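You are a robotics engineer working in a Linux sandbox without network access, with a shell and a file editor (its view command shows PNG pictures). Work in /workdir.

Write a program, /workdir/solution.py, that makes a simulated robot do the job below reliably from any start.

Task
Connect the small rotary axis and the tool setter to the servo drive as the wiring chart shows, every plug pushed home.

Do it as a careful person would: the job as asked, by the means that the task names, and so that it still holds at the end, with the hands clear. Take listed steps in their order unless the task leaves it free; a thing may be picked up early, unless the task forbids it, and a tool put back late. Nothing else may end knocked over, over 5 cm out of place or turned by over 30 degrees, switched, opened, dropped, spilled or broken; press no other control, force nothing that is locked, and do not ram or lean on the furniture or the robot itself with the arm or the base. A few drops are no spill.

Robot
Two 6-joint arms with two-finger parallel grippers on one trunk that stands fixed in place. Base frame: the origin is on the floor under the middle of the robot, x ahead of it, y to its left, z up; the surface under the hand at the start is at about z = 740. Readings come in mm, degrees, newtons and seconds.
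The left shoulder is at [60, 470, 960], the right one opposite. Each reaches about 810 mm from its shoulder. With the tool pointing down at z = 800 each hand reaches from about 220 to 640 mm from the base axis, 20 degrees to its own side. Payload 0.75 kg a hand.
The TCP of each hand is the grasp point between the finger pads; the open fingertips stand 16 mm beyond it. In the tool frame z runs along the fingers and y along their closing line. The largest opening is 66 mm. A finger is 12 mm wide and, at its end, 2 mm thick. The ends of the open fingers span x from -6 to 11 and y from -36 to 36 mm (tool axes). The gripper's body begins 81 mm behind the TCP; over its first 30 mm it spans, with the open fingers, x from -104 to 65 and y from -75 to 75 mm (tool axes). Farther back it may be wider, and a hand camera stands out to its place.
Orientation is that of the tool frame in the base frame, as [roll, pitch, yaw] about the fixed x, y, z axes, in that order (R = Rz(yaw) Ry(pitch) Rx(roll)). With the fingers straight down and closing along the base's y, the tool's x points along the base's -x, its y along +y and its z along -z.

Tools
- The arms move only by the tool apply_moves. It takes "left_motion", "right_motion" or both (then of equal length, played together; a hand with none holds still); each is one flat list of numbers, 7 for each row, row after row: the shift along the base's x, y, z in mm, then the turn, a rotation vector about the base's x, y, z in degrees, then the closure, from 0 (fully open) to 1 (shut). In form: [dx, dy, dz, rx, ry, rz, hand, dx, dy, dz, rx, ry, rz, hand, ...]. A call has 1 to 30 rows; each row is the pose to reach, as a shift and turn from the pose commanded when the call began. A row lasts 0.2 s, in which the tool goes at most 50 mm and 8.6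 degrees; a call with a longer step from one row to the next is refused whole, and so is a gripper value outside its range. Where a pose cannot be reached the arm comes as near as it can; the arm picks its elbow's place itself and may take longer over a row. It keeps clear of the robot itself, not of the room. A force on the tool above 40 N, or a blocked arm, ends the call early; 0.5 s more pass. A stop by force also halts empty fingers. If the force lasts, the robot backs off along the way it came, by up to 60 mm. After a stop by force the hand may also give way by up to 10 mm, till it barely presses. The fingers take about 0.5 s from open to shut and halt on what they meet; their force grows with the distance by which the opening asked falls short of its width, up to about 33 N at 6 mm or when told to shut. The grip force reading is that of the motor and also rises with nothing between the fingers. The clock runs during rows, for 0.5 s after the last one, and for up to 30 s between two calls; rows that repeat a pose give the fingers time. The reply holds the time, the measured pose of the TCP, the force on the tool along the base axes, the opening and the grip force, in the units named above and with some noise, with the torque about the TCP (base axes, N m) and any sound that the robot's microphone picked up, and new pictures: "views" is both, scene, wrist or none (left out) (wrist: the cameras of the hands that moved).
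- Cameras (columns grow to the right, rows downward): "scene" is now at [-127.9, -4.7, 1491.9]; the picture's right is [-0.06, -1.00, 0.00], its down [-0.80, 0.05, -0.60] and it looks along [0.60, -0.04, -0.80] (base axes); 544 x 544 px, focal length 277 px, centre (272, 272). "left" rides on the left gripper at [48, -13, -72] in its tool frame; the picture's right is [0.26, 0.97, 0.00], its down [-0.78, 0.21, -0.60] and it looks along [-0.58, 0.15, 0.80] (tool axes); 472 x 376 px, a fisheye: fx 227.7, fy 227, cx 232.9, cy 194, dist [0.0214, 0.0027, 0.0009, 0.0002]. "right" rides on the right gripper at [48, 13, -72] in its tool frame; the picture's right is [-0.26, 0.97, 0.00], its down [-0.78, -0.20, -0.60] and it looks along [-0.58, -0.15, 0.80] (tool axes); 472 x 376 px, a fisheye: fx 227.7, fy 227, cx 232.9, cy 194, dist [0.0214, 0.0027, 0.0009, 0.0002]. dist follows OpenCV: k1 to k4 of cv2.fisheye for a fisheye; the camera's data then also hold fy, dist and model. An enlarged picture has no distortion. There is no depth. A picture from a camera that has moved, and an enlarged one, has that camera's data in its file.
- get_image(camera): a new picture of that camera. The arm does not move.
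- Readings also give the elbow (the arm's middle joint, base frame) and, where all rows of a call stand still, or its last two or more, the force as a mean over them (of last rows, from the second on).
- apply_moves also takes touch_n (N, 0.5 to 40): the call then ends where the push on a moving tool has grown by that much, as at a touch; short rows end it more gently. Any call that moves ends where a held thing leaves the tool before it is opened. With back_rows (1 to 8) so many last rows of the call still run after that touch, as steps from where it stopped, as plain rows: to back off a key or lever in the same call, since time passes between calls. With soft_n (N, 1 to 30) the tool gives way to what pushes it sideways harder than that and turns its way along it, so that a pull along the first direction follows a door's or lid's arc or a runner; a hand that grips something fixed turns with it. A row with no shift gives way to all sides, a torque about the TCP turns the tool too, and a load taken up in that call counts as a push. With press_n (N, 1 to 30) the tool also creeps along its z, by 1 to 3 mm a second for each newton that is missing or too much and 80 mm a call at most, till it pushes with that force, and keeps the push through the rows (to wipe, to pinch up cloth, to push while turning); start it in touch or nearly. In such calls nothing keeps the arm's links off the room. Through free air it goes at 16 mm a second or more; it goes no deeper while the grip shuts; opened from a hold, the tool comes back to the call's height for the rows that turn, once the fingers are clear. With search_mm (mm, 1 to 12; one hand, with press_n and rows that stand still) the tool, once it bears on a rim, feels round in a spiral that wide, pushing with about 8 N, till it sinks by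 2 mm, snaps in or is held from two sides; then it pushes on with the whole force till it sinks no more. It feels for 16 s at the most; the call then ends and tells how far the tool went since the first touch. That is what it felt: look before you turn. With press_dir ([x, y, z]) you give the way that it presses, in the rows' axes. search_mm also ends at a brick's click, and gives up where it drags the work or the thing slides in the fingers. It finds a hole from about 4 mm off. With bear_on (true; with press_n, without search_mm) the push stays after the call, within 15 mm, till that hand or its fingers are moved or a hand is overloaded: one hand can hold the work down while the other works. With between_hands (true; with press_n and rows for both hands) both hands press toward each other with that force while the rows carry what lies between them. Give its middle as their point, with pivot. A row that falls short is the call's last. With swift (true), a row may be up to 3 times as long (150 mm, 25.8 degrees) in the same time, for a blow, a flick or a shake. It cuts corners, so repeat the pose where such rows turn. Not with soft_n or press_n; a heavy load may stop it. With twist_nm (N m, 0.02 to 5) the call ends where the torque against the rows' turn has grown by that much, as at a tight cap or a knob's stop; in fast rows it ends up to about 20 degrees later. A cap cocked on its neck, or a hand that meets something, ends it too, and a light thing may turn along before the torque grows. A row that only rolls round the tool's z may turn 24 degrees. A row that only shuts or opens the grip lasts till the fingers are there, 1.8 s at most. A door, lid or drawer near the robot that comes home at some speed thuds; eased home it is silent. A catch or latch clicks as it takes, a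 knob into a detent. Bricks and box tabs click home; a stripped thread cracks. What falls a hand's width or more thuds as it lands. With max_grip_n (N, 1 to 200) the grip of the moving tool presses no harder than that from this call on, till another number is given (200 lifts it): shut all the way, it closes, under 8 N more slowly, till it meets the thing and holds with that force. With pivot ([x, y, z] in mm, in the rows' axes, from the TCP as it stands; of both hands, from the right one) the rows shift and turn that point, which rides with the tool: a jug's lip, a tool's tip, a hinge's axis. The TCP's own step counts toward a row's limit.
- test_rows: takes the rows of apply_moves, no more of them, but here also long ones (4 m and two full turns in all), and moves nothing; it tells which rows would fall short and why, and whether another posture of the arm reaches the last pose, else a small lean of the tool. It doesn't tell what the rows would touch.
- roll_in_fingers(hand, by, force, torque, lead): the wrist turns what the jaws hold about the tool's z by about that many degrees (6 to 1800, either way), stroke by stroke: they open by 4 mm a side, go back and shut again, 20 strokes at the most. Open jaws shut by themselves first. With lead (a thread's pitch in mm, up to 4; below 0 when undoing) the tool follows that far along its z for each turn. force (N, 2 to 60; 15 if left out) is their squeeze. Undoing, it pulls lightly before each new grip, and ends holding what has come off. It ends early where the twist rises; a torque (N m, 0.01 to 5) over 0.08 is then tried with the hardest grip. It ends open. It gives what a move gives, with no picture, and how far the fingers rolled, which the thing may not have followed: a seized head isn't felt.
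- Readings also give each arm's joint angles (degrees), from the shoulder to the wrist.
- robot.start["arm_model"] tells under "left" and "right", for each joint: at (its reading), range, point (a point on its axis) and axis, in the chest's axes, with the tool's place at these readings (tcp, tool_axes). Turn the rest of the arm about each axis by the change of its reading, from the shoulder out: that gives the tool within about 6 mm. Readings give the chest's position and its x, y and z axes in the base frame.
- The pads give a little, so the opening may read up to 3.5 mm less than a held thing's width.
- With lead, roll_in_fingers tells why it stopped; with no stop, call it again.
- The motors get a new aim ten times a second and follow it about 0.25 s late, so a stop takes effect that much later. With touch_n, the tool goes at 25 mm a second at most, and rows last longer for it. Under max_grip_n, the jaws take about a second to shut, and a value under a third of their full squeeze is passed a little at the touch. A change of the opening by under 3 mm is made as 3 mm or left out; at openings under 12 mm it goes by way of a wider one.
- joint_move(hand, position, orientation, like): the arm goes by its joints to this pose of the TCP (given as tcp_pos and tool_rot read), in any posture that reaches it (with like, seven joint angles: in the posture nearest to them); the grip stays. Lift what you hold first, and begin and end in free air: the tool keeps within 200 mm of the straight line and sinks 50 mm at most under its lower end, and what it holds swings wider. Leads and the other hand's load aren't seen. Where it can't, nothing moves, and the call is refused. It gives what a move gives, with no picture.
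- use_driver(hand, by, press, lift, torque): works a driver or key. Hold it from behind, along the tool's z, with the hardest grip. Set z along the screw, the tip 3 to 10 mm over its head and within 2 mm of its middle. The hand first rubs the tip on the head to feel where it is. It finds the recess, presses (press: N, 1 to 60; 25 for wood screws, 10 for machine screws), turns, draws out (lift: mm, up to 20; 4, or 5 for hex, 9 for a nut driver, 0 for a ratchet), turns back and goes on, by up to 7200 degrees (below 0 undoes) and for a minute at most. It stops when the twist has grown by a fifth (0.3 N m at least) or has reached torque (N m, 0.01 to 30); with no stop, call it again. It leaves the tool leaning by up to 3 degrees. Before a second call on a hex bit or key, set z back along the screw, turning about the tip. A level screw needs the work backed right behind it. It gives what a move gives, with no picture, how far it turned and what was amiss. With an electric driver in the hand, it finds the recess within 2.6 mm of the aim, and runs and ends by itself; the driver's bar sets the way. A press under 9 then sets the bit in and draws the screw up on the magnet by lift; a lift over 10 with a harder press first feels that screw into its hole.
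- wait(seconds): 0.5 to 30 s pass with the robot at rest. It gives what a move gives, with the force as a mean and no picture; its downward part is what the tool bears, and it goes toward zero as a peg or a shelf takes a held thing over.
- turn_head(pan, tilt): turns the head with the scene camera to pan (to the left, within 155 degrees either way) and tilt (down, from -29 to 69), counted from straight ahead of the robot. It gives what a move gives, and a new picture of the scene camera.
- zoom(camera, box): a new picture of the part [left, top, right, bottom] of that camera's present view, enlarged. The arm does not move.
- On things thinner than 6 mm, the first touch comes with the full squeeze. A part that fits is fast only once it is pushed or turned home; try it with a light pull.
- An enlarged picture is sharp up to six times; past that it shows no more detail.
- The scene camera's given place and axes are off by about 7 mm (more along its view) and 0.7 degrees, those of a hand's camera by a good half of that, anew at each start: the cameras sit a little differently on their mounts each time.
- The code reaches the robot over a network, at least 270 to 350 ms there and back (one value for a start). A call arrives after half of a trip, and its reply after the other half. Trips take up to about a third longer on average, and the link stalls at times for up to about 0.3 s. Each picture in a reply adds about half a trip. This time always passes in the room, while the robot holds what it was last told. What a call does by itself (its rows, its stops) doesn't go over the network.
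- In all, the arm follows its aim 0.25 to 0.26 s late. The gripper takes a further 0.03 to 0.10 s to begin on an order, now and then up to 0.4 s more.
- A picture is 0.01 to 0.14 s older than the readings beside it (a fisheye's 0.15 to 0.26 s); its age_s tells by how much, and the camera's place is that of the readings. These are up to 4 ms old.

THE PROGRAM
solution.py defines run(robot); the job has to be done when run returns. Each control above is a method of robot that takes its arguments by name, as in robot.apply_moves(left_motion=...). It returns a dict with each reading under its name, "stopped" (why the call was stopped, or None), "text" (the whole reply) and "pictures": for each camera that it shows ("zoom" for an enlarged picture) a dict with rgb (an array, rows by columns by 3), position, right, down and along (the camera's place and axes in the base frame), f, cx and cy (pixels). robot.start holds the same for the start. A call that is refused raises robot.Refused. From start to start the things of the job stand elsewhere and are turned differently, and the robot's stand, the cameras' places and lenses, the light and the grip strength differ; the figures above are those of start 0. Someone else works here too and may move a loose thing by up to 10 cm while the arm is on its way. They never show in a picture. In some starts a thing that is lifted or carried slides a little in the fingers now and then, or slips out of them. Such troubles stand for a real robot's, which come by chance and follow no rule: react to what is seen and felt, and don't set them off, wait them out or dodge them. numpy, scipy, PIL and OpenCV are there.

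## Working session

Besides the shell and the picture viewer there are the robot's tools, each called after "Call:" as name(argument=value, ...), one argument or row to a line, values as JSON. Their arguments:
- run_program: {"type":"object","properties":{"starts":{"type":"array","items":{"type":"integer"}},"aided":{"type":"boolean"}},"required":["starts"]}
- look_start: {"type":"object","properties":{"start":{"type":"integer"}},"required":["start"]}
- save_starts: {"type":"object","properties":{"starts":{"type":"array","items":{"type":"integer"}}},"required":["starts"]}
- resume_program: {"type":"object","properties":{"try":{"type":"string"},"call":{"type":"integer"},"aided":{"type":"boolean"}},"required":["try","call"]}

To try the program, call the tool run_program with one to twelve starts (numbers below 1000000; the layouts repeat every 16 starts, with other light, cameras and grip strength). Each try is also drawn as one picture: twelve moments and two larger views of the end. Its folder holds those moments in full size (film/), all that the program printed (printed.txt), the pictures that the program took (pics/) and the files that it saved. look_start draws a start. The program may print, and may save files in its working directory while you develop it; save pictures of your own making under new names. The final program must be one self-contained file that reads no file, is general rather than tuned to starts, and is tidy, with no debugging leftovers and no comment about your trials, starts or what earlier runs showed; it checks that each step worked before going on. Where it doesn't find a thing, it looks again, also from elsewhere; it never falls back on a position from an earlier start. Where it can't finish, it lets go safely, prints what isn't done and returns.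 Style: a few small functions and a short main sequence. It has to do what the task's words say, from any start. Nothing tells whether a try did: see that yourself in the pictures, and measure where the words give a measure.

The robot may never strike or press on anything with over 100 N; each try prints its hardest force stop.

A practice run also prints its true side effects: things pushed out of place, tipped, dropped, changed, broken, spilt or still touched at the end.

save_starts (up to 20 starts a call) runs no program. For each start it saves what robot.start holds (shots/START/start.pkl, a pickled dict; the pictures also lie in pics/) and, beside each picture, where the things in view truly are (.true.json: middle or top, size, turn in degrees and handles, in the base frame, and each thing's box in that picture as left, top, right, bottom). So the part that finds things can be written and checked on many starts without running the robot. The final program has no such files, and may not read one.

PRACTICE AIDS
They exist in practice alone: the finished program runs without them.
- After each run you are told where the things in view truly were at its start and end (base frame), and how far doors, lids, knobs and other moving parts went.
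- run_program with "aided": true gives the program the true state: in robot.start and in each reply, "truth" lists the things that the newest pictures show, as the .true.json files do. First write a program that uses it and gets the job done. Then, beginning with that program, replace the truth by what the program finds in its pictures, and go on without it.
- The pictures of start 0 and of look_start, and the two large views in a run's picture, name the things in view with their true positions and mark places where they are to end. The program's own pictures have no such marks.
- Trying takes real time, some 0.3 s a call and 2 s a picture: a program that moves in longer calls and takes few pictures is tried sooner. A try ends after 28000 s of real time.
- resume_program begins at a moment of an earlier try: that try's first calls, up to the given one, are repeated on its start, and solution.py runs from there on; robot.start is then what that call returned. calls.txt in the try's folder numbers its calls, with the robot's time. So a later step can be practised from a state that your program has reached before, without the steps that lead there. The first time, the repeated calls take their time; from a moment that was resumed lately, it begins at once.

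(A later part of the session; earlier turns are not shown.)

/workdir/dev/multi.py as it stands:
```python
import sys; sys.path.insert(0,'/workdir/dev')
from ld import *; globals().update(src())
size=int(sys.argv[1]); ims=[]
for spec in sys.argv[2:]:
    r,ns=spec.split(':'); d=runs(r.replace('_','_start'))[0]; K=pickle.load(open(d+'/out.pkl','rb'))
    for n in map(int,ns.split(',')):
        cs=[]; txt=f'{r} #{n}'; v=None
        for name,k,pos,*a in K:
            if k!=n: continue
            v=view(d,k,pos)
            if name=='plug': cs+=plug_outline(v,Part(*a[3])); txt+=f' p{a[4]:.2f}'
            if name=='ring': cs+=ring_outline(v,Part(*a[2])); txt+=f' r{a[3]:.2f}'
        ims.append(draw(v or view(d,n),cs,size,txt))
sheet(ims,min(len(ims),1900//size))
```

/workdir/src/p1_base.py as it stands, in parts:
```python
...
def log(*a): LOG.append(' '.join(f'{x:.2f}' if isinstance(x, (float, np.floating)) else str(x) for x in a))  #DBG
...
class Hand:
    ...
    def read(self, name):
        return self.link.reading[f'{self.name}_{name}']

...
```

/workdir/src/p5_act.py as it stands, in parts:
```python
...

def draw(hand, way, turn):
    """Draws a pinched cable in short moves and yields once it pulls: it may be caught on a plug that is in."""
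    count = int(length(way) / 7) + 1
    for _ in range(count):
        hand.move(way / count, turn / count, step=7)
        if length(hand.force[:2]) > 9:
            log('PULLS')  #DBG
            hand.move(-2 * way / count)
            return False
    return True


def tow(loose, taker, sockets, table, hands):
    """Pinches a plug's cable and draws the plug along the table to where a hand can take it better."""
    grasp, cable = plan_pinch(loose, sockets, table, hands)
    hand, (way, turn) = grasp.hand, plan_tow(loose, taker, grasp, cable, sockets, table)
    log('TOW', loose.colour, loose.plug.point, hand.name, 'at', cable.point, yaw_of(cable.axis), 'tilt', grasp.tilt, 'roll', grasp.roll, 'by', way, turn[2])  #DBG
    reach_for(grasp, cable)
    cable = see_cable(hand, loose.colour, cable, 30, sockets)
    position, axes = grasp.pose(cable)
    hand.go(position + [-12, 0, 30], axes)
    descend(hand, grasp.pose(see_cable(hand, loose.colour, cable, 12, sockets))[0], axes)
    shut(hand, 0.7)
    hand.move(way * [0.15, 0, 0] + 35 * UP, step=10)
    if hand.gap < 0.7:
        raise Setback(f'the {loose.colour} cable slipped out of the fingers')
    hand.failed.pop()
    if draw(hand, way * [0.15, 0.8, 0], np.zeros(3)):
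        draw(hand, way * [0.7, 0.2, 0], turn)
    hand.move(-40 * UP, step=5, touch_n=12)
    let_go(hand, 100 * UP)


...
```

```bash
cd /workdir; grep -n 'offset\|fingertips\|sockets' runs/047_start96/log.txt | cut -c1-150; grep -n 'tip-ring\|final miss\|first touch\|  push 0\|^PUSH\|^PLUG' runs/047_start96/log.txt | awk '/tip-ring/{t=$0; next} /final miss/{print t} {print}' | cut -c1-200 | head -90
```

```text
4:  fingertips left [-2.5  0.6  4.8] 1.94
8:offset left [-5.7 10.  -8.4] [[500.6  88.8 786. ]
14:  fingertips right [ 0.4 -0.9  1.8] 2.38
18:offset right [5.3 7.2 4.5] [[ 502.8 -204.2  786. ]
23:  sockets [-16.4 -16.8 -16.7 -18.6 -18.3 -18.4 -17.5] [-0. -0. -0. -0. -0. -0. -0.]
67:  sockets [-14.2 -16.8 -16.9 -18.6 -18.3 -18.4 -17.5] [-0. -0. -0. -0. -0. -0. -0.]
224:  sockets [-16.  -16.8 -15.9 -18.6 -18.3 -18.4 -17.5] [-0. -0. -0. -0. -0. -0. -0.]
312:  sockets [ 82.1 -16.8 -16.8 -18.6 -18.3 -18.4 -17.5] [-0. -0. -0. -0. -0. -0. -0.]
349:  sockets [ 82.1 -16.8 -16.9 -18.6 -18.3 -18.4 -17.5] [-0. -0. -0. -0. -0. -0. -0.]
400:  sockets [ 82.2 -16.8 -16.9 -18.6 -18.3 -18.4 -17.5] [-0. -0. -0. -0. -0. -0. -0.]
562:  sockets [ 82.4 -16.8  83.9 -18.6  90.7 -18.4 -17.5] [-0.  -0.   0.9 -0.   1.8 -0.  -0. ]
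774:  sockets [ 82.3 -16.8  83.3 -18.6  89.1  86.  -17.5] [-0.  -0.   0.9 -0.   2.6  0.  -0. ]
870:  sockets [ 82.6 -16.8  85.8 -18.6  89.1  86.5 -17.5] [-0.  -0.   0.9 -0.   0.   0.  -0. ]
906:  sockets [ 82.3 -16.8  85.6 -18.6  88.9  86.6 -17.5] [-0.  -0.   0.9 -0.   0.   0.  -0. ]
1047:  sockets [ 81.9 -16.8  86.1 -18.6  88.8  86.7 -17.5] [-0.  -0.   0.9 -0.   0.   0.  -0. ]
1083:  sockets [ 82.4 -16.8  85.9 -18.6  89.   86.4 -17.5] [-0.  -0.   0.9 -0.   0.   0.  -0. ]
1252:  sockets [ 82.9 -16.8  87.4 -18.6  89.7  86.6 -17.5] [-0.  -0.   1.7 -0.   0.9  0.  -0. ]
1443:  sockets [ 81.5 -16.8  89.6 -18.6  89.5  86.4 -17.5] [-0.  -0.   2.6 -0.   0.9  0.  -0. ]
1539:  sockets [ 82.5 -16.8  84.5 -18.6  89.5  86.5 -17.5] [-0.  -0.  -0.  -0.   0.9  0.  -0. ]
1652:  sockets [ 82.6 -16.8  85.8  84.3  89.4  86.3 -17.5] [-0.  -0.  -0.  -0.   0.9  0.  -0. ]
1772:  sockets [82.2 88.  85.8 84.3 89.6 86.2 89.3] [-0.  -1.8 -0.  -0.   0.9  0.   0.9]
77:PLUG yellow [442.   25.6 748.3] left along -9 tilt 30 roll 0
140:  tip-ring [-12.   -2.8  12. ] angle [-0.2  0.6]
142:  final miss [ 0.1 -0.  -4.3]
170:  tip-ring [-11.8  -0.2   6.8] angle [0.5 0.4]
172:  final miss [ 1.6 -0.8 -1. ]
173:    l t: 195.0 by [0. 0. 0.] [0. 0. 0.] p [468.3  78.2 801.7] F [-12.7   0.1   4.4] gap 15.50 33.00 the left tool went since the first touch: [0.3, -8.3, 5.6]
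175:  push 0 16.50 pin [ -1.1 -10.1   6.2] e [ 0.1 -0.3] lever 27.13
176:PUSH yellow left clicked False steps 0 travel 6.32 most 12.70 pin [ -1.1 -10.1   6.2] lever 27.13
205:  tip-ring [-12.1   1.3   2.3] angle [0.4 0.1]
207:  final miss [1.3 1.3 0.7]
208:    l t: 230.1 by [0. 0. 0.] [0. 0. 0.] p [468.6  77.4 798.3] F [-14.9   2.9   4.8] gap 15.50 32.90 the left tool went since the first touch: [0.3, -8.6, 6.0]
210:  push 0 16.50 pin [ -0.7 -12.2   3.2] e [ 0.1 -0.6] lever 26.85
211:PUSH yellow left clicked False steps 0 travel 5.91 most 14.90 pin [ -0.7 -12.2   3.2] lever 26.85
234:PLUG yellow [386.6  79.5 748.3] left along -9 tilt 25 roll 0
278:  tip-ring [-10.9  -2.3   0.1] angle [0.2 0.2]
280:  final miss [-1.1  0.6 -0.2]
281:    l t: 308.5 by [0. 0. 0.] [0. 0. 0.] p [477.5  91.1 792.6] F [0.8 0.4 0. ] gap 15.50 33.00 the left tool went since the first touch: [6.2, -0.4, 0.2] stopped in row 1 (left hand): it sank and b
283:  push 0 12.25 pin [ 8.6  2.1 -0.2] e [0.6 0. ] lever 28.23
305:PUSH yellow left clicked True steps 7 travel 14.91 most 11.10 pin [ 9.1  2.4 -0.3] lever 28.16
409:PLUG blue [ 447.4 -345.   748.3] right along -9 tilt 19 roll 18
424:PLUG blue [390.6  65.9 748.3] left along -9 tilt 25 roll 0
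472:  tip-ring [-10.9  -0.   -0.4] angle [ 0.1 -0. ]
474:  final miss [ 0.5 -0.7 -0.1]
475:    r t: 523.4 by [0. 0. 0.] [0. 0. 0.] p [ 485.6 -201.5  804.5] F [0.4 0.5 2.2] gap 15.50 33.10 the right tool went since the first touch: [6.5, -0.3, -0.7] heard: snap stopped in row 1 (right ha
477:  push 0 13.50 pin [9.1 0.8 0.3] e [0.2 0.3] lever 31.58
478:PUSH blue right clicked True steps 0 travel 15.50 most 0 pin [9.1 0.8 0.3] lever 31.58
509:  tip-ring [-12.3  -0.1   1.5] angle [-0.2 -0.1]
511:  final miss [-0.5 -0.3  0.7]
512:    l t: 555.6 by [0. 0. 0.] [0. 0. 0.] p [471.1 -12.2 791.4] F [-5.   5.3  4.5] gap 15.50 32.70 the left tool went since the first touch: [5.2, 0.4, 0.3] stopped in row 1 (left hand): it sank and
514:  push 0 14.25 pin [ 6.4  1.8 -0.8] e [-0.3 -0.2] lever 28.08
554:PUSH blue left clicked False steps 13 travel 18.31 most 28.30 pin [12.3  2.7 -1.7] lever 28.03
569:PLUG orange [ 412.1 -247.7  748.3] right along -9 tilt 25 roll 0
584:PLUG orange [335.4 238.8 748.3] left along -9 tilt 30 roll 0
633:  tip-ring [-12.3   0.8   1. ] angle [0.3 0.3]
635:  final miss [0.2 0.1 0.8]
636:    r t: 681.3 by [0. 0. 0.] [0. 0. 0.] p [ 483.1 -257.3  800.4] F [-2.3 -0.4  2.8] gap 15.20 32.70 the right tool went since the first touch: [6.4, -0.7, -1.3] heard: snap stopped in row 1 (right
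638:  push 0 13.75 pin [9.9 0.7 1.1] e [0.7 1.5] lever 32.64
639:PUSH orange right clicked True steps 0 travel 15.50 most 2.30 pin [9.9 0.7 1.1] lever 32.64
675:  tip-ring [-11.   -0.7  13.5] angle [0.1 0.6]
677:  final miss [ 0.7  1.1 -2.5]
678:    l t: 721.2 by [0. 0. 0.] [0. 0. 0.] p [459.9 -76.3 802.7] F [-13.2   4.4  -1.3] gap 15.50 33.30 the left tool went since the first touch: [0.5, -6.1, 10.0]
680:  push 0 16.25 pin [-1.9 -9.2 11.1] e [-0.4 -0.6] lever 30.48
681:PUSH orange left clicked False steps 0 travel 4.24 most 13.20 pin [-1.9 -9.2 11.1] lever 30.48
715:  tip-ring [-8.5 -1.4 19.7] angle [0.1 0.9]
717:  final miss [0.9 1.  0. ]
718:    l t: 756.6 by [0. 0. 0.] [0. 0. 0.] p [458.6 -70.7 782.6] F [-9.3 -0.6  0.2] gap 15.20 33.40 the left tool went since the first touch: [0.2, 3.6, -9.8]
720:  push 0 15.00 pin [-2.3 -1.3 -8.5] e [-1.  -0.1] lever 30.38
721:PUSH orange left clicked False steps 0 travel 4.90 most 9.30 pin [-2.3 -1.3 -8.5] lever 30.38
755:  tip-ring [-10.2  -0.5  14.4] angle [0.1 0.5]
757:  final miss [ 0.5  0.1 -1.7]
758:    l t: 794.7 by [0. 0. 0.] [0. 0. 0.] p [459.5 -76.7 801. ] F [-15.9   5.1   0.6] gap 15.20 33.30 the left tool went since the first touch: [0.5, -6.1, 9.2]
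760:  push 0 14.50 pin [-1.5 -9.4  9.3] e [-0.5 -0.7] lever 30.56
761:PUSH orange left clicked False steps 0 travel 4.43 most 15.90 pin [-1.5 -9.4  9.3] lever 30.56
821:  tip-ring [-12.6   0.8   1. ] angle [-0.2  0.1]
823:  final miss [-0.7 -0.8  0.2]
824:    r t: 874.2 by [0. 0. 0.] [0. 0. 0.] p [ 486.5 -202.4  802. ] F [-1.4  0.3  4.4] gap 15.20 32.60 the right tool went since the first touch: [7.1, -0.9, 1.2] heard: snap stopped in row 1 (right 
826:  push 0 12.50 pin [9.7 1.3 0.8] e [ 0.6 -1.1] lever 30.70
827:PUSH blue right clicked True steps 0 travel 14.59 most 1.40 pin [9.7 1.3 0.8] lever 30.70
838:PLUG orange [401.1 -82.2 748.3] left along -9 tilt 30 roll -18
912:PLUG orange [373.2 -57.6 748.3] left along -13 tilt 30 roll 0
964:  tip-ring [-9.8 -2.5 16.7] angle [0.1 1.1]
966:  final miss [ 0.  -0.2 -5.1]
998:  tip-ring [-12.1  -4.6  17.7] angle [-0.1  0.9]
1000:  final miss [ -2.2   0.8 -11.2]
1033:  tip-ring [-10.1  -1.3  14. ] angle [0.3 0.6]
1035:  final miss [-2.2  1.2 -7.7]
1089:PLUG orange [359.2 -82.  748.3] left along -9 tilt 30 roll 0
1154:  tip-ring [-10.9  -0.5  12.6] angle [0.1 0.6]
1156:  final miss [-0.3 -0.3 -0.4]
1157:    l t: 1225.2 by [0. 0. 0.] [0. 0. 0.] p [463.5 -67.2 781. ] F [-14.4   5.5  -2.3] gap 15.50 33.20 the left tool went since the first touch: [0.2, 3.5, -7.9]
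1159:  push 0 14.50 pin [-2.3  0.7 -9.7] e [-0.6 -0.5] lever 26.27
1160:PUSH orange left clicked False steps 0 travel 3.60 most 14.40 pin [-2.3  0.7 -9.7] lever 26.27
1194:  tip-ring [-11.3  -0.7  15.6] angle [0.2 0.8]
1196:  final miss [ 0.4  1.  -0.7]
1197:    l t: 1261.9 by [0. 0. 0.] [0. 0. 0.] p [463.6 -72.  782.1] F [-13.5   3.6  -2.7] gap 15.50 33.10 the left tool went since the first touch: [0.2, 3.8, -8.8]
1199:  push 0 16.25 pin [-0.2 -2.4 -8.6] e [-0.8 -0.6] lever 26.65
1200:PUSH orange left clicked False steps 0 travel 6.09 most 13.50 pin [-0.2 -2.4 -8.6] lever 26.65
1233:  tip-ring [-11.1  -1.9  13.9] angle [0.2 0.4]
1235:  final miss [ 0.7 -0.2  0.2]
1236:    l t: 1297.8 by [0. 0. 0.] [0. 0. 0.] p [462.8 -68.8 779.5] F [-11.5   1.7  -1.2] gap 15.50 33.20 the left tool went since the first touch: [0.2, 3.4, -9.2]
1238:  push 0 15.50 pin [ -1.   -0.5 -11.4] e [-0.8 -0.4] lever 26.72
1239:PUSH orange left clicked False steps 0 travel 5.19 most 11.50 pin [ -1.   -0.5 -11.4] lever 26.72
1258:PLUG orange [397.  -69.5 748.3] left along -5 tilt 19 roll -18
1302:  tip-ring [-12.1  -0.2   0.8] angle [-0.1 -0.3]
1304:  final miss [ 0.1  0.2 -0.4]
1305:    l t: 1376.6 by [0. 0. 0.] [0. 0. 0.] p [475.6 -64.1 785.6] F [-3.2  5.9  5.3] gap 15.50 33.00 the left tool went since the first touch: [5.6, -0.4, -1.7] stopped in row 1 (left hand): it sank
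1307:  push 0 17.50 pin [ 5.7  2.3 -1. ] e [1.  2.1] lever 24.04
1384:PUSH orange left clicked False steps 25 travel 12.31 most 34.20 pin [ 5.3  3.5 -3.8] lever 23.85
1413:  tip-ring [-12.5  -1.    3.6] angle [0.  0.4]
1415:  final miss [-0.3 -0.4  0.4]
```

```bash
cd /workdir; sed -n '118,143p;646,682p' runs/047_start96/log.txt | cut -c1-175
```

```text
  fit_ring #29 [501.9  86.1 783.4] [-6.  -1.3] share 0.67
    l t: 146.6 by [ 3. -7. -0.] [0. 0. 0.] p [429.6  81.8 799.7] F [-2.3  4.2 -0.1] gap 15.50 33.10
  fit_plug #30 yellow [436.3  83.1 787.7] 0.83 -0.20 score 0.87 share 0.83 
  fit_ring #30 [500.1  86.4 784.4] [-5.2  0.4] share 0.85
  fit_plug #31 yellow [436.5  82.7 787.8] 0.84 -0.19 score 0.85 share 0.84 
  fit_ring #31 [500.1  86.4 784.4] [-5.7  0.2] share 0.86
  tip-ring [-41.1  -7.7   3.5] angle [ 6.5 -0.4]
    l t: 150.5 by [ 3.7 10.7 -3. ] [-0.  -0.4 -6.5] p [430.6  91.8 781. ] F [ 2.6 -3.7 -1.8] gap 15.50 33.00
  fit_plug #32 yellow [436.9  92.4 768.6] -5.84 -0.98 score 0.86 share 0.84 
  fit_ring #32 [498.1  84.8 783.4] [-5.6 -0.8] share 0.83
  tip-ring [-39.4   1.2 -15.8] angle [-0.3 -0.1]
    l t: 153.6 by [11.4 -1.5 16.5] [-0.  -0.1  0.3] p [438.9  94.2 788.6] F [-1.   0.3 -2.5] gap 15.50 33.10
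  fit_plug #33 yellow [445.5  94.9 777.2] -5.76 -1.26 score 0.86 share 0.83 
  fit_ring #33 [497.8  86.4 783.7] [-5.2  1.5] share 0.77
  tip-ring [-31.1   3.3  -6.2] angle [-0.5 -2.8]
    l t: 156.4 by [10.5 -3.7  5.6] [-0.3 -2.8  0.5] p [451.9  89.2 802.5] F [-0.7  0.7  0.1] gap 15.50 32.70
  fit_plug #34 yellow [459.6  90.  791.1] -5.12 1.99 score 0.85 share 0.82 
  fit_ring #34 [497.8  87.4 783.6] [-5.2  1.5] share 0.23
  tip-ring [-16.1   0.1   8.6] angle [0.1 0.5]
    l t: 159.0 by [ 4.2 -0.1 -7.6] [ 0.   0.5 -0.1] p [456.5  86.6 806.3] F [-2.1  2.9  1. ] gap 15.50 33.00
  fit_plug #35 yellow [463.4  86.8 794.6] -5.44 2.10 score 0.87 share 0.81 
  fit_ring #35 [497.8  87.9 783.6] [-5.2  1.5] share 0.10
  tip-ring [-12.   -2.8  12. ] angle [-0.2  0.6]
    l t: 161.6 by [  7.    2.8 -11.2] [0. 0. 0.] p [463.4  89.4 799.4] F [-2.   2.5  1.2] gap 15.50 33.10
  final miss [ 0.1 -0.  -4.3]
    l t: 163.1 by [-25.   -0.2   0. ] [0. 0. 0.] p [440.5  91.8 782. ] F [ 2.8 -3.6 -0.9] gap 15.50 33.40
  held -8.26 30.13 depth 9.56 roll -30 gap 15.50 32.80
    l t: 692.1 by [ 11.8 -98.6 -10.4] [ 0.7 -2.5  0.4] p [391.  -65.7 837.8] F [-2.5  4.2  1.1] gap 15.50 33.30
    l t: 693.4 by [ 17.   -2.  -28.3] [ 0.3  0.2 -0.1] p [405.3 -69.  810.1] F [-3.3  5.   1. ] gap 15.50 33.10
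    l t: 694.7 by [ 16.7   1.4 -11.6] [-0.3 -0.1  0.3] p [422.  -67.2 797.4] F [-1.1  5.1  1.2] gap 15.50 32.80
  fit_plug #153 orange [432.  -71.4 787.5] 0.73 -0.01 score 0.85 share 0.79 
  fit_ring #153 [496.4 -76.9 782.1] [-8.5 -2.8] share 0.53
    l t: 697.2 by [ 3. -7. -0.] [0. 0. 0.] p [425.9 -74.1 797.5] F [-3.   4.3  1.6] gap 15.50 32.60
  fit_plug #154 orange [436.4 -78.6 788.1] 0.80 0.07 score 0.85 share 0.79 
  fit_ring #154 [493.1 -76.3 783.9] [-5.5  1.5] share 0.81
  fit_plug #155 orange [436.6 -78.8 788.2] 0.79 0.11 score 0.85 share 0.79 
  fit_ring #155 [493.1 -76.3 783.9] [-5.3  1.4] share 0.83
  tip-ring [-34.1  -5.6   5.2] angle [ 6.  -1.3]
    l t: 701.0 by [-2.9  8.8 -5.1] [ 0.  -1.3 -6.1] p [422.  -65.  776.3] F [ 2.3 -3.7 -1.8] gap 15.50 32.50
  fit_plug #156 orange [432.  -70.3 766.3] -5.26 0.52 score 0.86 share 0.79 
  fit_ring #156 [492.7 -77.9 782.6] [-5.4 -2. ] share 0.53
  fit_ring #156 [493.  -77.9 782.4] [-5.3  1.4] share 0.51
  tip-ring [-39.8   1.7 -15. ] angle [ 0.  -0.9]
    l t: 703.9 by [11.7 -1.9 15.3] [-0.1 -0.9 -0. ] p [429.6 -64.9 783.5] F [-0.9  1.4 -1.3] gap 15.50 33.00
  fit_plug #157 orange [439.5 -70.  773.8] -5.60 0.51 score 0.86 share 0.80 
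  fit_ring #157 [492.7 -76.4 782.5] [-4.7  0.7] share 0.66
  fit_ring #157 [493.  -76.4 782.4] [-5.3  1.4] share 0.69
  tip-ring [-32.1   1.1  -7.6] angle [-0.3 -0.9]
    l t: 706.7 by [11.9 -1.4  7.9] [-0.1 -0.9  0.3] p [443.3 -67.2 798.5] F [-1.9  1.6 -0.7] gap 15.50 32.40
  fit_plug #158 orange [453.1 -72.4 789.3] -5.23 1.90 score 0.87 share 0.79 
  fit_ring #158 [493.2 -74.7 782. ] [-5.3  1.4] share 0.42
  tip-ring [-17.9  -1.5   8.6] angle [0.  0.5]
    l t: 709.2 by [ 6.   1.5 -7.5] [ 0.   0.5 -0. ] p [450.3 -67.  803.6] F [-3.2  4.1  1.3] gap 15.50 32.80
  fit_plug #159 orange [460.  -72.3 794.4] -5.16 2.01 score 0.87 share 0.77 
  fit_ring #159 [493.2 -74.2 781.8] [-5.3  1.4] share 0.13
  tip-ring [-11.   -0.7  13.5] angle [0.1 0.6]
    l t: 711.9 by [  6.    0.6 -12.7] [0. 0. 0.] p [455.6 -67.5 793.4] F [-3.   4.1  0.5] gap 15.50 33.30
  final miss [ 0.7  1.1 -2.5]
    l t: 721.2 by [0. 0. 0.] [0. 0. 0.] p [459.9 -76.3 802.7] F [-13.2   4.4  -1.3] gap 15.50 33.30 the left tool went since the first touch: [0.5, -6.1, 10.0]
  fit_plug #160 orange [469.4 -81.6 792.9] -6.00 0.28 score 0.85 share 0.80 
  push 0 16.25 pin [-1.9 -9.2 11.1] e [-0.4 -0.6] lever 30.48
PUSH orange left clicked False steps 0 travel 4.24 most 13.20 pin [-1.9 -9.2 11.1] lever 30.48
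    l t: 723.3 by [-10.1  -4.   -2. ] [0. 0. 0.] p [459.3 -78.  802.3] F [-5.8 -3.2  1.4] gap 15.50 32.70
```

```bash
cd /workdir; cat > dev/t101.py <<'E'
import glob,re,sys,numpy as np
A=lambda s:np.array(s.split(),float)
rows=[]
for f in sorted(sum((glob.glob(f'runs/{p}_start*/log.txt') for p in sys.argv[1:]),[])):
    L=open(f).read().split('\n'); seq=[]; cmds=[]
    for i,l in enumerate(L):
        if l.startswith('  held'): seq=[]; cmds=[]
        if l.startswith('  tip-ring'):
            seq.append(A(re.search(r'\[(.*?)\]',l).group(1))); cmds.append(A(re.search(r'by \[(.*?)\]',L[i+1]).group(1))); h=L[i+1].split()[0]
        if l.startswith('  final miss'):
            fm=A(re.search(r'\[(.*?)\]',l).group(1)); out='skip'; st=-1
            for m in L[i+1:]:
                if m.startswith(('  held','SETBACK')): break
                if m.startswith('PUSH'): st=int(m.split()[6]); out='ok' if m.split()[4]=='True' else 'no'
                if m.startswith('INSPECT'): out='ok'; break
            rows.append((f[5:-8],h,out,st,np.array(seq),np.array(cmds),fm))
if __name__=='__main__':
    print(len(rows),{k:sum(r[2]==k for r in rows) for k in ('ok','no','skip')}, 'astray',sum(r[2]=='no' and r[3]==0 for r in rows))
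    zm=np.array([abs(r[4][1:,2]).max() for r in rows]); ok=np.array([r[2]=='ok' for r in rows])
    for a,b in ((0,2),(2,4),(4,6),(6,9),(9,12),(12,40)): m=(zm>=a)&(zm<b); print('zmax',a,b,m.sum(),ok[m].mean().round(2) if m.any() else '')
    for r in rows:
        if r[2]!='ok': print(r[0],r[1],r[2],r[3],'z',r[4][:,2],'y',r[4][:,1],'cmd0',r[5][0],'fm',r[6])
E
python3 dev/t101.py 038 039 040 043 047 | cut -c1-200
```

```text
471 {'ok': 423, 'no': 37, 'skip': 11} astray 32
zmax 0 2 293 1.0
zmax 2 4 87 0.94
zmax 4 6 21 0.86
zmax 6 9 16 0.62
zmax 9 12 13 0.62
zmax 12 40 41 0.32
038_start110 r no 1 z [ 2.2  1.5 -2.8 -0.5  0.8] y [ 7.4  1.2  0.9 -1.6  0.6] cmd0 [11.7 -8.7 -3.4] fm [0.9 0.2 1.1]
038_start121 l no 0 z [ 2.2 -0.3 -3.3  2.1  0.6] y [ 4.2  3.8 -7.2 -0.3  0.3] cmd0 [ 9.2 -4.  -2.4] fm [0.5 0.1 0.1]
038_start121 l skip -1 z [ 3.8  0.  -0.3 -2.3 -5.1] y [ 5.9  3.   3.7 -9.9  1.4] cmd0 [ 9.8 -5.6 -3.5] fm [-0.3  1.1 -6. ]
038_start121 l no 0 z [ 3.7 -0.8 -0.8 -2.3 -0.1] y [  2.7   5.4   4.2 -10.   -0.1] cmd0 [ 9.1 -2.6 -3.3] fm [-0.8 -0.2  0.3]
038_start121 l skip -1 z [ 1.   0.4 -0.8 -1.1 -4.6] y [  5.7   3.5   4.5 -10.6   0.4] cmd0 [10.5 -5.7 -1.3] fm [-0.6  0.6 -3.4]
039_start121 l no 0 z [ 0.3 -2.   3.9 -0.2  1.1] y [-11.6  -2.1   0.2  -0.2  -0.4] cmd0 [ 7.9 12.1  2.8] fm [0.3 1.1 0.2]
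039_start121 l no 0 z [ -0.5 -18.8  -5.6  12.6  13.9] y [-17.3   0.9   3.1  -3.2  -0.6] cmd0 [ 1.7 17.8  2.8] fm [ 0.3 -0.   0.2]
039_start121 l no 0 z [  0.2 -21.1  -3.7  13.1  13. ] y [-16.5   1.9   1.2  -3.3  -2.4] cmd0 [ 1.  17.2  1.7] fm [0.3 0.2 0.5]
039_start121 l no 0 z [  1.5 -17.2  -8.1  11.8  14.3] y [-17.    0.8   2.8  -3.2  -2.2] cmd0 [ 1.1 17.3  0.8] fm [ 0.7 -1.1  0.3]
039_start121 l no 0 z [  0.8 -17.5  -7.   16.8   8.6] y [-16.6   0.7   3.6  -4.1  -1.5] cmd0 [ 3.5 17.2  1.2] fm [-0.2 -0.9 -0.2]
039_start121 l no 0 z [  0.6 -18.4  -4.4  11.7  11.5] y [-16.9   1.3   2.2  -2.3  -1.4] cmd0 [ 2.8 17.2  1.6] fm [ 0.6  0.6 -0.6]
039_start121 l no 0 z [ -1.7 -19.3  -0.6  12.9  10.8] y [-17.9   2.9   0.1  -4.3  -0.3] cmd0 [ 0.7 18.4  4.2] fm [ 2.1 -1.1  0.2]
039_start64 l skip -1 z [  4.5 -18.7  -4.2   0.9  13.4] y [-9.1  3.3  0.8  0.3 -2. ] cmd0 [ 2.3 11.7 -5.7] fm [-1.2  1.  -8.7]
039_start82 l no 0 z [ 2.5 -4.5 -5.3  6.8  1.5] y [-12.2  -2.5   3.2  -2.2   1.2] cmd0 [ 6.8 12.1 -2.2] fm [-0.5  1.3 -0.7]
039_start85 l no 0 z [ -0.7 -12.3  -3.7  15.3   1.7] y [-7.9 -0.4  2.3 -3.4  1.2] cmd0 [2.3 9.7 2.4] fm [0.6 0.3 1.1]
039_start85 l no 0 z [-1.1 -7.7  1.   8.3 -1.4] y [-6.6 -0.5  0.8 -1.6  2.1] cmd0 [5.8 9.1 2.9] fm [-0.3  1.3  0.1]
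040_start121 l no 0 z [ -1.1 -14.    2.1   9.3   9.4] y [-15.8  -0.7   0.9  -3.   -1.4] cmd0 [ 0.3 16.3  4.3] fm [ 3.3 -2.6  0.7]
040_start121 l no 0 z [-1.5 -9.2  3.7  9.7  0.5] y [-12.7  -0.3   0.7  -2.3   1.8] cmd0 [ 6.9 13.6  5.3] fm [-1.4  1.7  0.6]
040_start121 l no 0 z [ -0.1 -17.5  -3.6  16.   10.3] y [-15.4   0.2   2.   -4.3  -1. ] cmd0 [ 0.5 16.2  3.1] fm [ 0.8 -2.3  1.3]
040_start158 l skip -1 z [ 3.4 -0.1  2.1  4.1 -0.8] y [-4.3 -2.5 -1.5 -1.   3.9] cmd0 [ 9.3  3.3 -2.7] fm [1.1 0.4 3.4]
040_start85 l no 0 z [ -0.9 -12.4  -3.1  11.1   7.7] y [-7.6  0.5  2.6 -1.   0.7] cmd0 [2.9 9.7 3.2] fm [0.1 1.2 0.4]
040_start85 l no 0 z [ -2.8 -16.4   8.7  13.1   8.5] y [-4.4  7.6 -2.  -0.5 -0.9] cmd0 [9.8 6.7 8.6] fm [-0.7  0.2  0.2]
043_start176 l no 0 z [ 4.5 -7.5 -5.8  9.5  5. ] y [-9.  -0.3  4.6 -3.5  0.6] cmd0 [ 5.  11.9 -4.7] fm [ 0.5  0.4 -0.1]
043_start176 l skip -1 z [  4.7 -16.9  -7.2   6.8  14.6] y [-7.   2.6  3.  -2.  -2.1] cmd0 [ 4.3 10.3 -4.5] fm [-0.8  0.6 -6.2]
043_start176 l skip -1 z [  4.2 -18.7  -1.9   7.3  16.7] y [-7.2  3.4  1.7 -1.  -2.9] cmd0 [ 2.9 10.  -2.3] fm [ -1.7   3.3 -11.9]
043_start183 l no 0 z [ 3.8  1.9  0.   0.9 -0.9] y [-0.3 -1.   0.5 -0.4  0.6] cmd0 [ 9.1  0.5 -3.2] fm [-0.2  1.  -1.3]
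043_start190 r no 0 z [ 1.8  2.9 -0.8  1.  -0.4] y [ 9.5  0.  -0.3 -0.1  1.9] cmd0 [ 14.1 -10.5  -2.2] fm [-1.  -0.3 -0.1]
043_start192 l no 0 z [  5.5 -16.6  -7.9  25.3   6.2] y [-8.3  2.4  3.7 -4.9 -3.3] cmd0 [ 3.8 11.6 -5.4] fm [ 0.4 -0.2  1.2]
047_start121 l no 14 z [-3.  -5.8  4.4  6.3  1. ] y [-13.6   0.   -0.7  -1.2   1.4] cmd0 [ 7.3 13.4  6.5] fm [-0.1  0.2 -0.1]
047_start121 l no 3 z [-2.  -7.2  3.8  7.8  1. ] y [-12.7  -0.3   0.4  -1.4   0.4] cmd0 [ 6.3 13.6  6. ] fm [-0.1  0.3 -0.5]
047_start121 l no 0 z [-0.4 -8.8 11.1  1.7  1.2] y [-12.8   0.6  -2.6   1.7  -0.9] cmd0 [ 7.1 13.6  5. ] fm [0. 0. 1.]
047_start121 l skip -1 z [ -1.5 -17.6  -4.   12.   14.4] y [-15.7   1.    1.8  -1.9  -3.3] cmd0 [ 1.9 16.2  4.6] fm [-0.6  1.4 -3.5]
047_start121 l no 0 z [  1.5 -15.8  -3.4  22.1  14. ] y [-14.6  -0.3   3.6  -5.5  -2.6] cmd0 [-0.6 15.4  3.8] fm [ 0.5  0.2 -1. ]
047_start121 l no 0 z [  0.5 -17.8  -2.7  14.1  14.1] y [-14.9   1.5   1.8  -3.7  -1.6] cmd0 [ 0.8 15.5  3.3] fm [-0.8 -1.2  0.9]
047_start96 l skip -1 z [  3.5 -15.8  -6.2   8.6  12. ] y [-7.7  1.2  3.3  0.1 -2.8] cmd0 [ 3.7 10.7 -3. ] fm [ 0.1 -0.  -4.3]
047_start96 l no 0 z [ 4.4 -6.5 -0.5 11.5  6.8] y [-2.6 -0.1  1.2 -0.8 -0.2] cmd0 [ 6.8  5.8 -2.2] fm [ 1.6 -0.8 -1. ]
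047_start96 l no 0 z [ 5.7 -4.2 -0.5  8.7  2.3] y [-3.   0.2  1.4 -0.7  1.3] cmd0 [ 7.   6.3 -4.9] fm [1.3 1.3 0.7]
047_start96 l no 0 z [  5.2 -15.   -7.6   8.6  13.5] y [-5.6  1.7  1.1 -1.5 -0.7] cmd0 [-2.9  8.8 -5.1] fm [ 0.7  1.1 -2.5]
047_start96 l no 0 z [  5.  -14.   -7.2  13.1  19.7] y [-6.4  3.3  2.8 -1.1 -1.4] cmd0 [-1.3  9.4 -3.2] fm [0.9 1.  0. ]
047_start96 l no 0 z [  7.  -14.4  -5.8   9.3  14.4] y [-5.9  2.   1.4 -2.8 -0.5] cmd0 [-3.9  8.7 -6.5] fm [ 0.5  0.1 -1.7]
047_start96 l skip -1 z [  5.4 -25.8  -4.7  12.8  16.7] y [-11.3   2.    4.1  -3.9  -2.5] cmd0 [-7.9 14.8 -6.4] fm [ 0.  -0.2 -5.1]
047_start96 l skip -1 z [  4.4 -19.8  -2.2   7.   17.7] y [-7.2  4.  -0.   1.7 -4.6] cmd0 [-4.8 11.  -3.1] fm [ -2.2   0.8 -11.2]
047_start96 l skip -1 z [  5.3 -16.4  -8.    9.1  14. ] y [-6.9  4.5  2.4 -3.6 -1.3] cmd0 [-3.2 10.2 -5.5] fm [-2.2  1.2 -7.7]
047_start96 l no 0 z [  5.4 -14.9  -5.    8.9  12.6] y [-6.3  2.4  1.5 -2.8 -0.5] cmd0 [-2.1  8.8 -5.9] fm [-0.3 -0.3 -0.4]
047_start96 l no 0 z [  7.1 -12.8  -4.5  13.2  15.6] y [-6.2  2.7  1.6 -0.7 -0.7] cmd0 [-1.8  8.7 -5.3] fm [ 0.4  1.  -0.7]
047_start96 l no 0 z [  6.5 -14.2  -4.3  10.7  13.9] y [-5.1  1.6  1.6 -2.6 -1.9] cmd0 [-3.8  7.7 -6.2] fm [ 0.7 -0.2  0.2]
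047_start96 l no 25 z [ 9.3  6.6  0.9 -4.8  0.8] y [-3.9 -2.7  1.3  1.9 -0.2] cmd0 [ 4.3  5.7 -9.8] fm [ 0.1  0.2 -0.4]
047_start96 l no 3 z [15.2 10.  -1.8  1.4  3.6] y [-4.5 -4.   3.1  1.7 -1. ] cmd0 [ -0.9   5.9 -13.8] fm [-0.3 -0.4  0.4]
```

```bash
cd /workdir; sed -n '1305,1386p' runs/047_start96/log.txt | grep -v fit_plug | cut -c1-135 | awk 'NR%4<2' | head -30; grep -n 'fit_plug' runs/047_start96/log.txt | awk -F: '$1>1300 && $1<1386' | awk '{print $3}' | tr '\n' ' '; python3 dev/multi.py 470 047_96:$(grep -n 'fit_plug' runs/047_start96/log.txt | awk -F: '$1>1295 && $1<1386' | awk '{print substr($3,2)}' | sed -n '1p;3p;12p;28p' | paste -sd,)
```

```text
    l t: 1376.6 by [0. 0. 0.] [0. 0. 0.] p [475.6 -64.1 785.6] F [-3.2  5.9  5.3] gap 15.50 33.00 the left tool went since the first to
  push 1 17.75 pin [ 5.6  2.4 -1.1] e [0.9 2. ] lever 24.06
    l t: 1381.2 by [3.7 2.9 2.1] [0. 0. 0.] p [475.2 -63.2 786. ] F [-2.7  0.5 -4.3] gap 15.50 33.00
  push 3 17.75 pin [ 5.1  2.7 -1.3] e [-0.  1.] lever 24.01
    l t: 1386.0 by [3.7 2.1 1.3] [0. 0. 0.] p [475.3 -62.2 786.3] F [-5.2 -2.3 -4.2] gap 15.50 32.80
  push 5 17.00 pin [ 5.3  2.8 -1.8] e [-0.8 -0. ] lever 24.26
    l t: 1390.7 by [3.7 1.5 0.4] [0. 0. 0.] p [476.3 -61.9 787.3] F [-13.9   6.6  -3.2] gap 15.50 32.90
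  push 7 16.00 pin [ 6.4  3.  -2. ] e [-0.9 -0.3] lever 24.03
    l t: 1395.4 by [3.7 1.4 0.2] [0. 0. 0.] p [477.7 -61.4 787. ] F [-18.4   7.9  -2.7] gap 15.50 32.80
  push 9 14.75 pin [ 7.9  3.1 -2.5] e [-0.9 -0.7] lever 24.09
    l t: 1400.2 by [ 3.7  1.4 -0.1] [0. 0. 0.] p [478.5 -61.5 787.1] F [-26.2  13.9   0.5] gap 15.50 33.40
  push 11 14.75 pin [ 8.1  3.2 -2.8] e [-0.5 -1.1] lever 23.96
    l t: 1405.1 by [-3.  -2.2 -1.3] [0. 0. 0.] p [478.5 -62.  787.2] F [-5.2  6.2  5.2] gap 15.50 33.30 stopped in row 1 (left hand): t
  push 13 15.00 pin [ 7.3  3.4 -2.4] e [-0.3 -1.1] lever 23.79
    l t: 1409.8 by [ 3.8  2.  -0.5] [0. 0. 0.] p [478.  -61.6 787.4] F [-8.8  5.8 -1.7] gap 15.50 33.30
  push 15 15.25 pin [ 7.3  3.4 -2.6] e [-0.3 -1.5] lever 24.00
    l t: 1414.5 by [ 3.8  2.  -0.7] [0. 0. 0.] p [478.1 -61.7 787.3] F [-23.3  17.9   3.2] gap 15.50 33.00
  push 17 16.00 pin [ 6.8  3.5 -3.3] e [-0.1 -1.9] lever 23.82
    l t: 1419.1 by [-2.9 -1.8 -1.9] [0. 0. 0.] p [478.  -61.8 787.3] F [-23.5  19.4  10.5] gap 15.50 33.20
  push 19 16.00 pin [ 6.4  3.7 -3.1] e [ 0.1 -2.1] lever 23.85
    l t: 1424.3 by [ 3.8  2.2 -1.3] [0. 0. 0.] p [477.5 -61.7 787.8] F [-9.1  9.2 -0.6] gap 15.50 32.40
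  push 21 16.50 pin [ 5.9  3.8 -3.2] e [-0.  -2.2] lever 23.94
    l t: 1429.0 by [ 3.8  2.1 -1.3] [0. 0. 0.] p [477.  -61.6 788. ] F [-18.6  12.8   2.7] gap 15.50 33.00
  push 23 17.50 pin [ 5.6  3.7 -3.8] e [ 0.1 -2.7] lever 24.02
    l t: 1433.7 by [-1.  -0.6 -2.3] [0. 0. 0.] p [476.9 -61.9 787.8] F [-20.1  13.7   9.1] gap 15.50 33.30
  push 25 18.00 pin [ 5.3  3.5 -3.8] e [ 0.4 -2.6] lever 23.85
    l t: 1438.5 by [ 0.6  0.6 -2. ] [0. 0. 0.] p [475.9 -62.6 786.6] F [-4.9  7.4  2.7] gap 15.50 33.00 stopped in row 1 (left hand): t
    l t: 1441.1 by [-25.   -0.2   0. ] [0. 0. 0.] p [451.6 -56.5 770.5] F [ 6.7 -6.8 -1.4] gap 15.50 33.00
#300 #301 #302 #303 #304 #305 #306 #307 #308 #309 #310 #311 #312 #313 #314 #315 #316 #317 #318 #319 #320 #321 #322 #323 #324 #325 Traceback (most recent call last):
  File "/workdir/dev/multi.py", line 13, in <module>
    ims.append(draw(v or view(d,n),cs,size,txt))
               ~~~~^^^^^^^^^^^^^^^^^^^^^^^^^^^^
TypeError: draw() takes 3 positional arguments but 4 were given
```

View /workdir/dev/a.png

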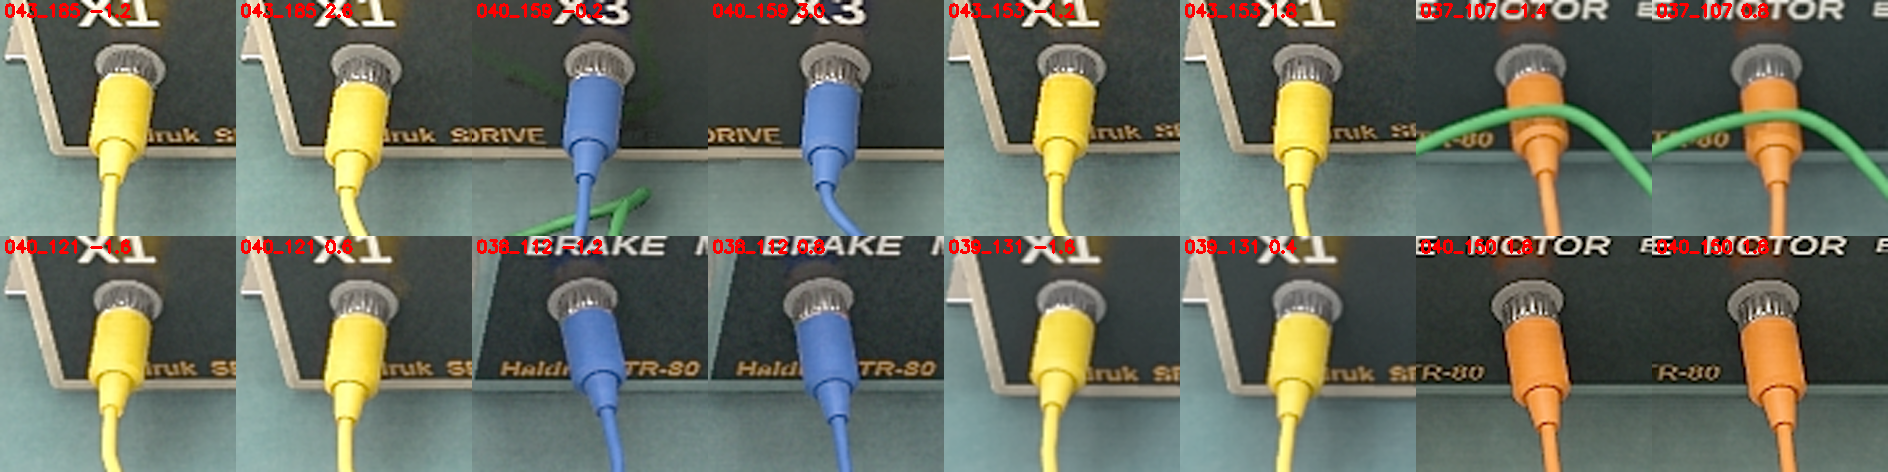

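```bash
cd /workdir; sed -i 's/def draw(hand/def drag(hand/; s/if draw(hand/if drag(hand/; s/        draw(hand/        drag(hand/' src/p5_act.py; grep -n 'drag(' src/*.py; python3 dev/multi.py 470 047_96:297,300,310,325
```

```text
src/p5_act.py:104:def drag(hand, way, turn):
src/p5_act.py:131:    if drag(hand, way * [0.15, 0.8, 0], np.zeros(3)):
src/p5_act.py:132:        drag(hand, way * [0.7, 0.2, 0], turn)
```

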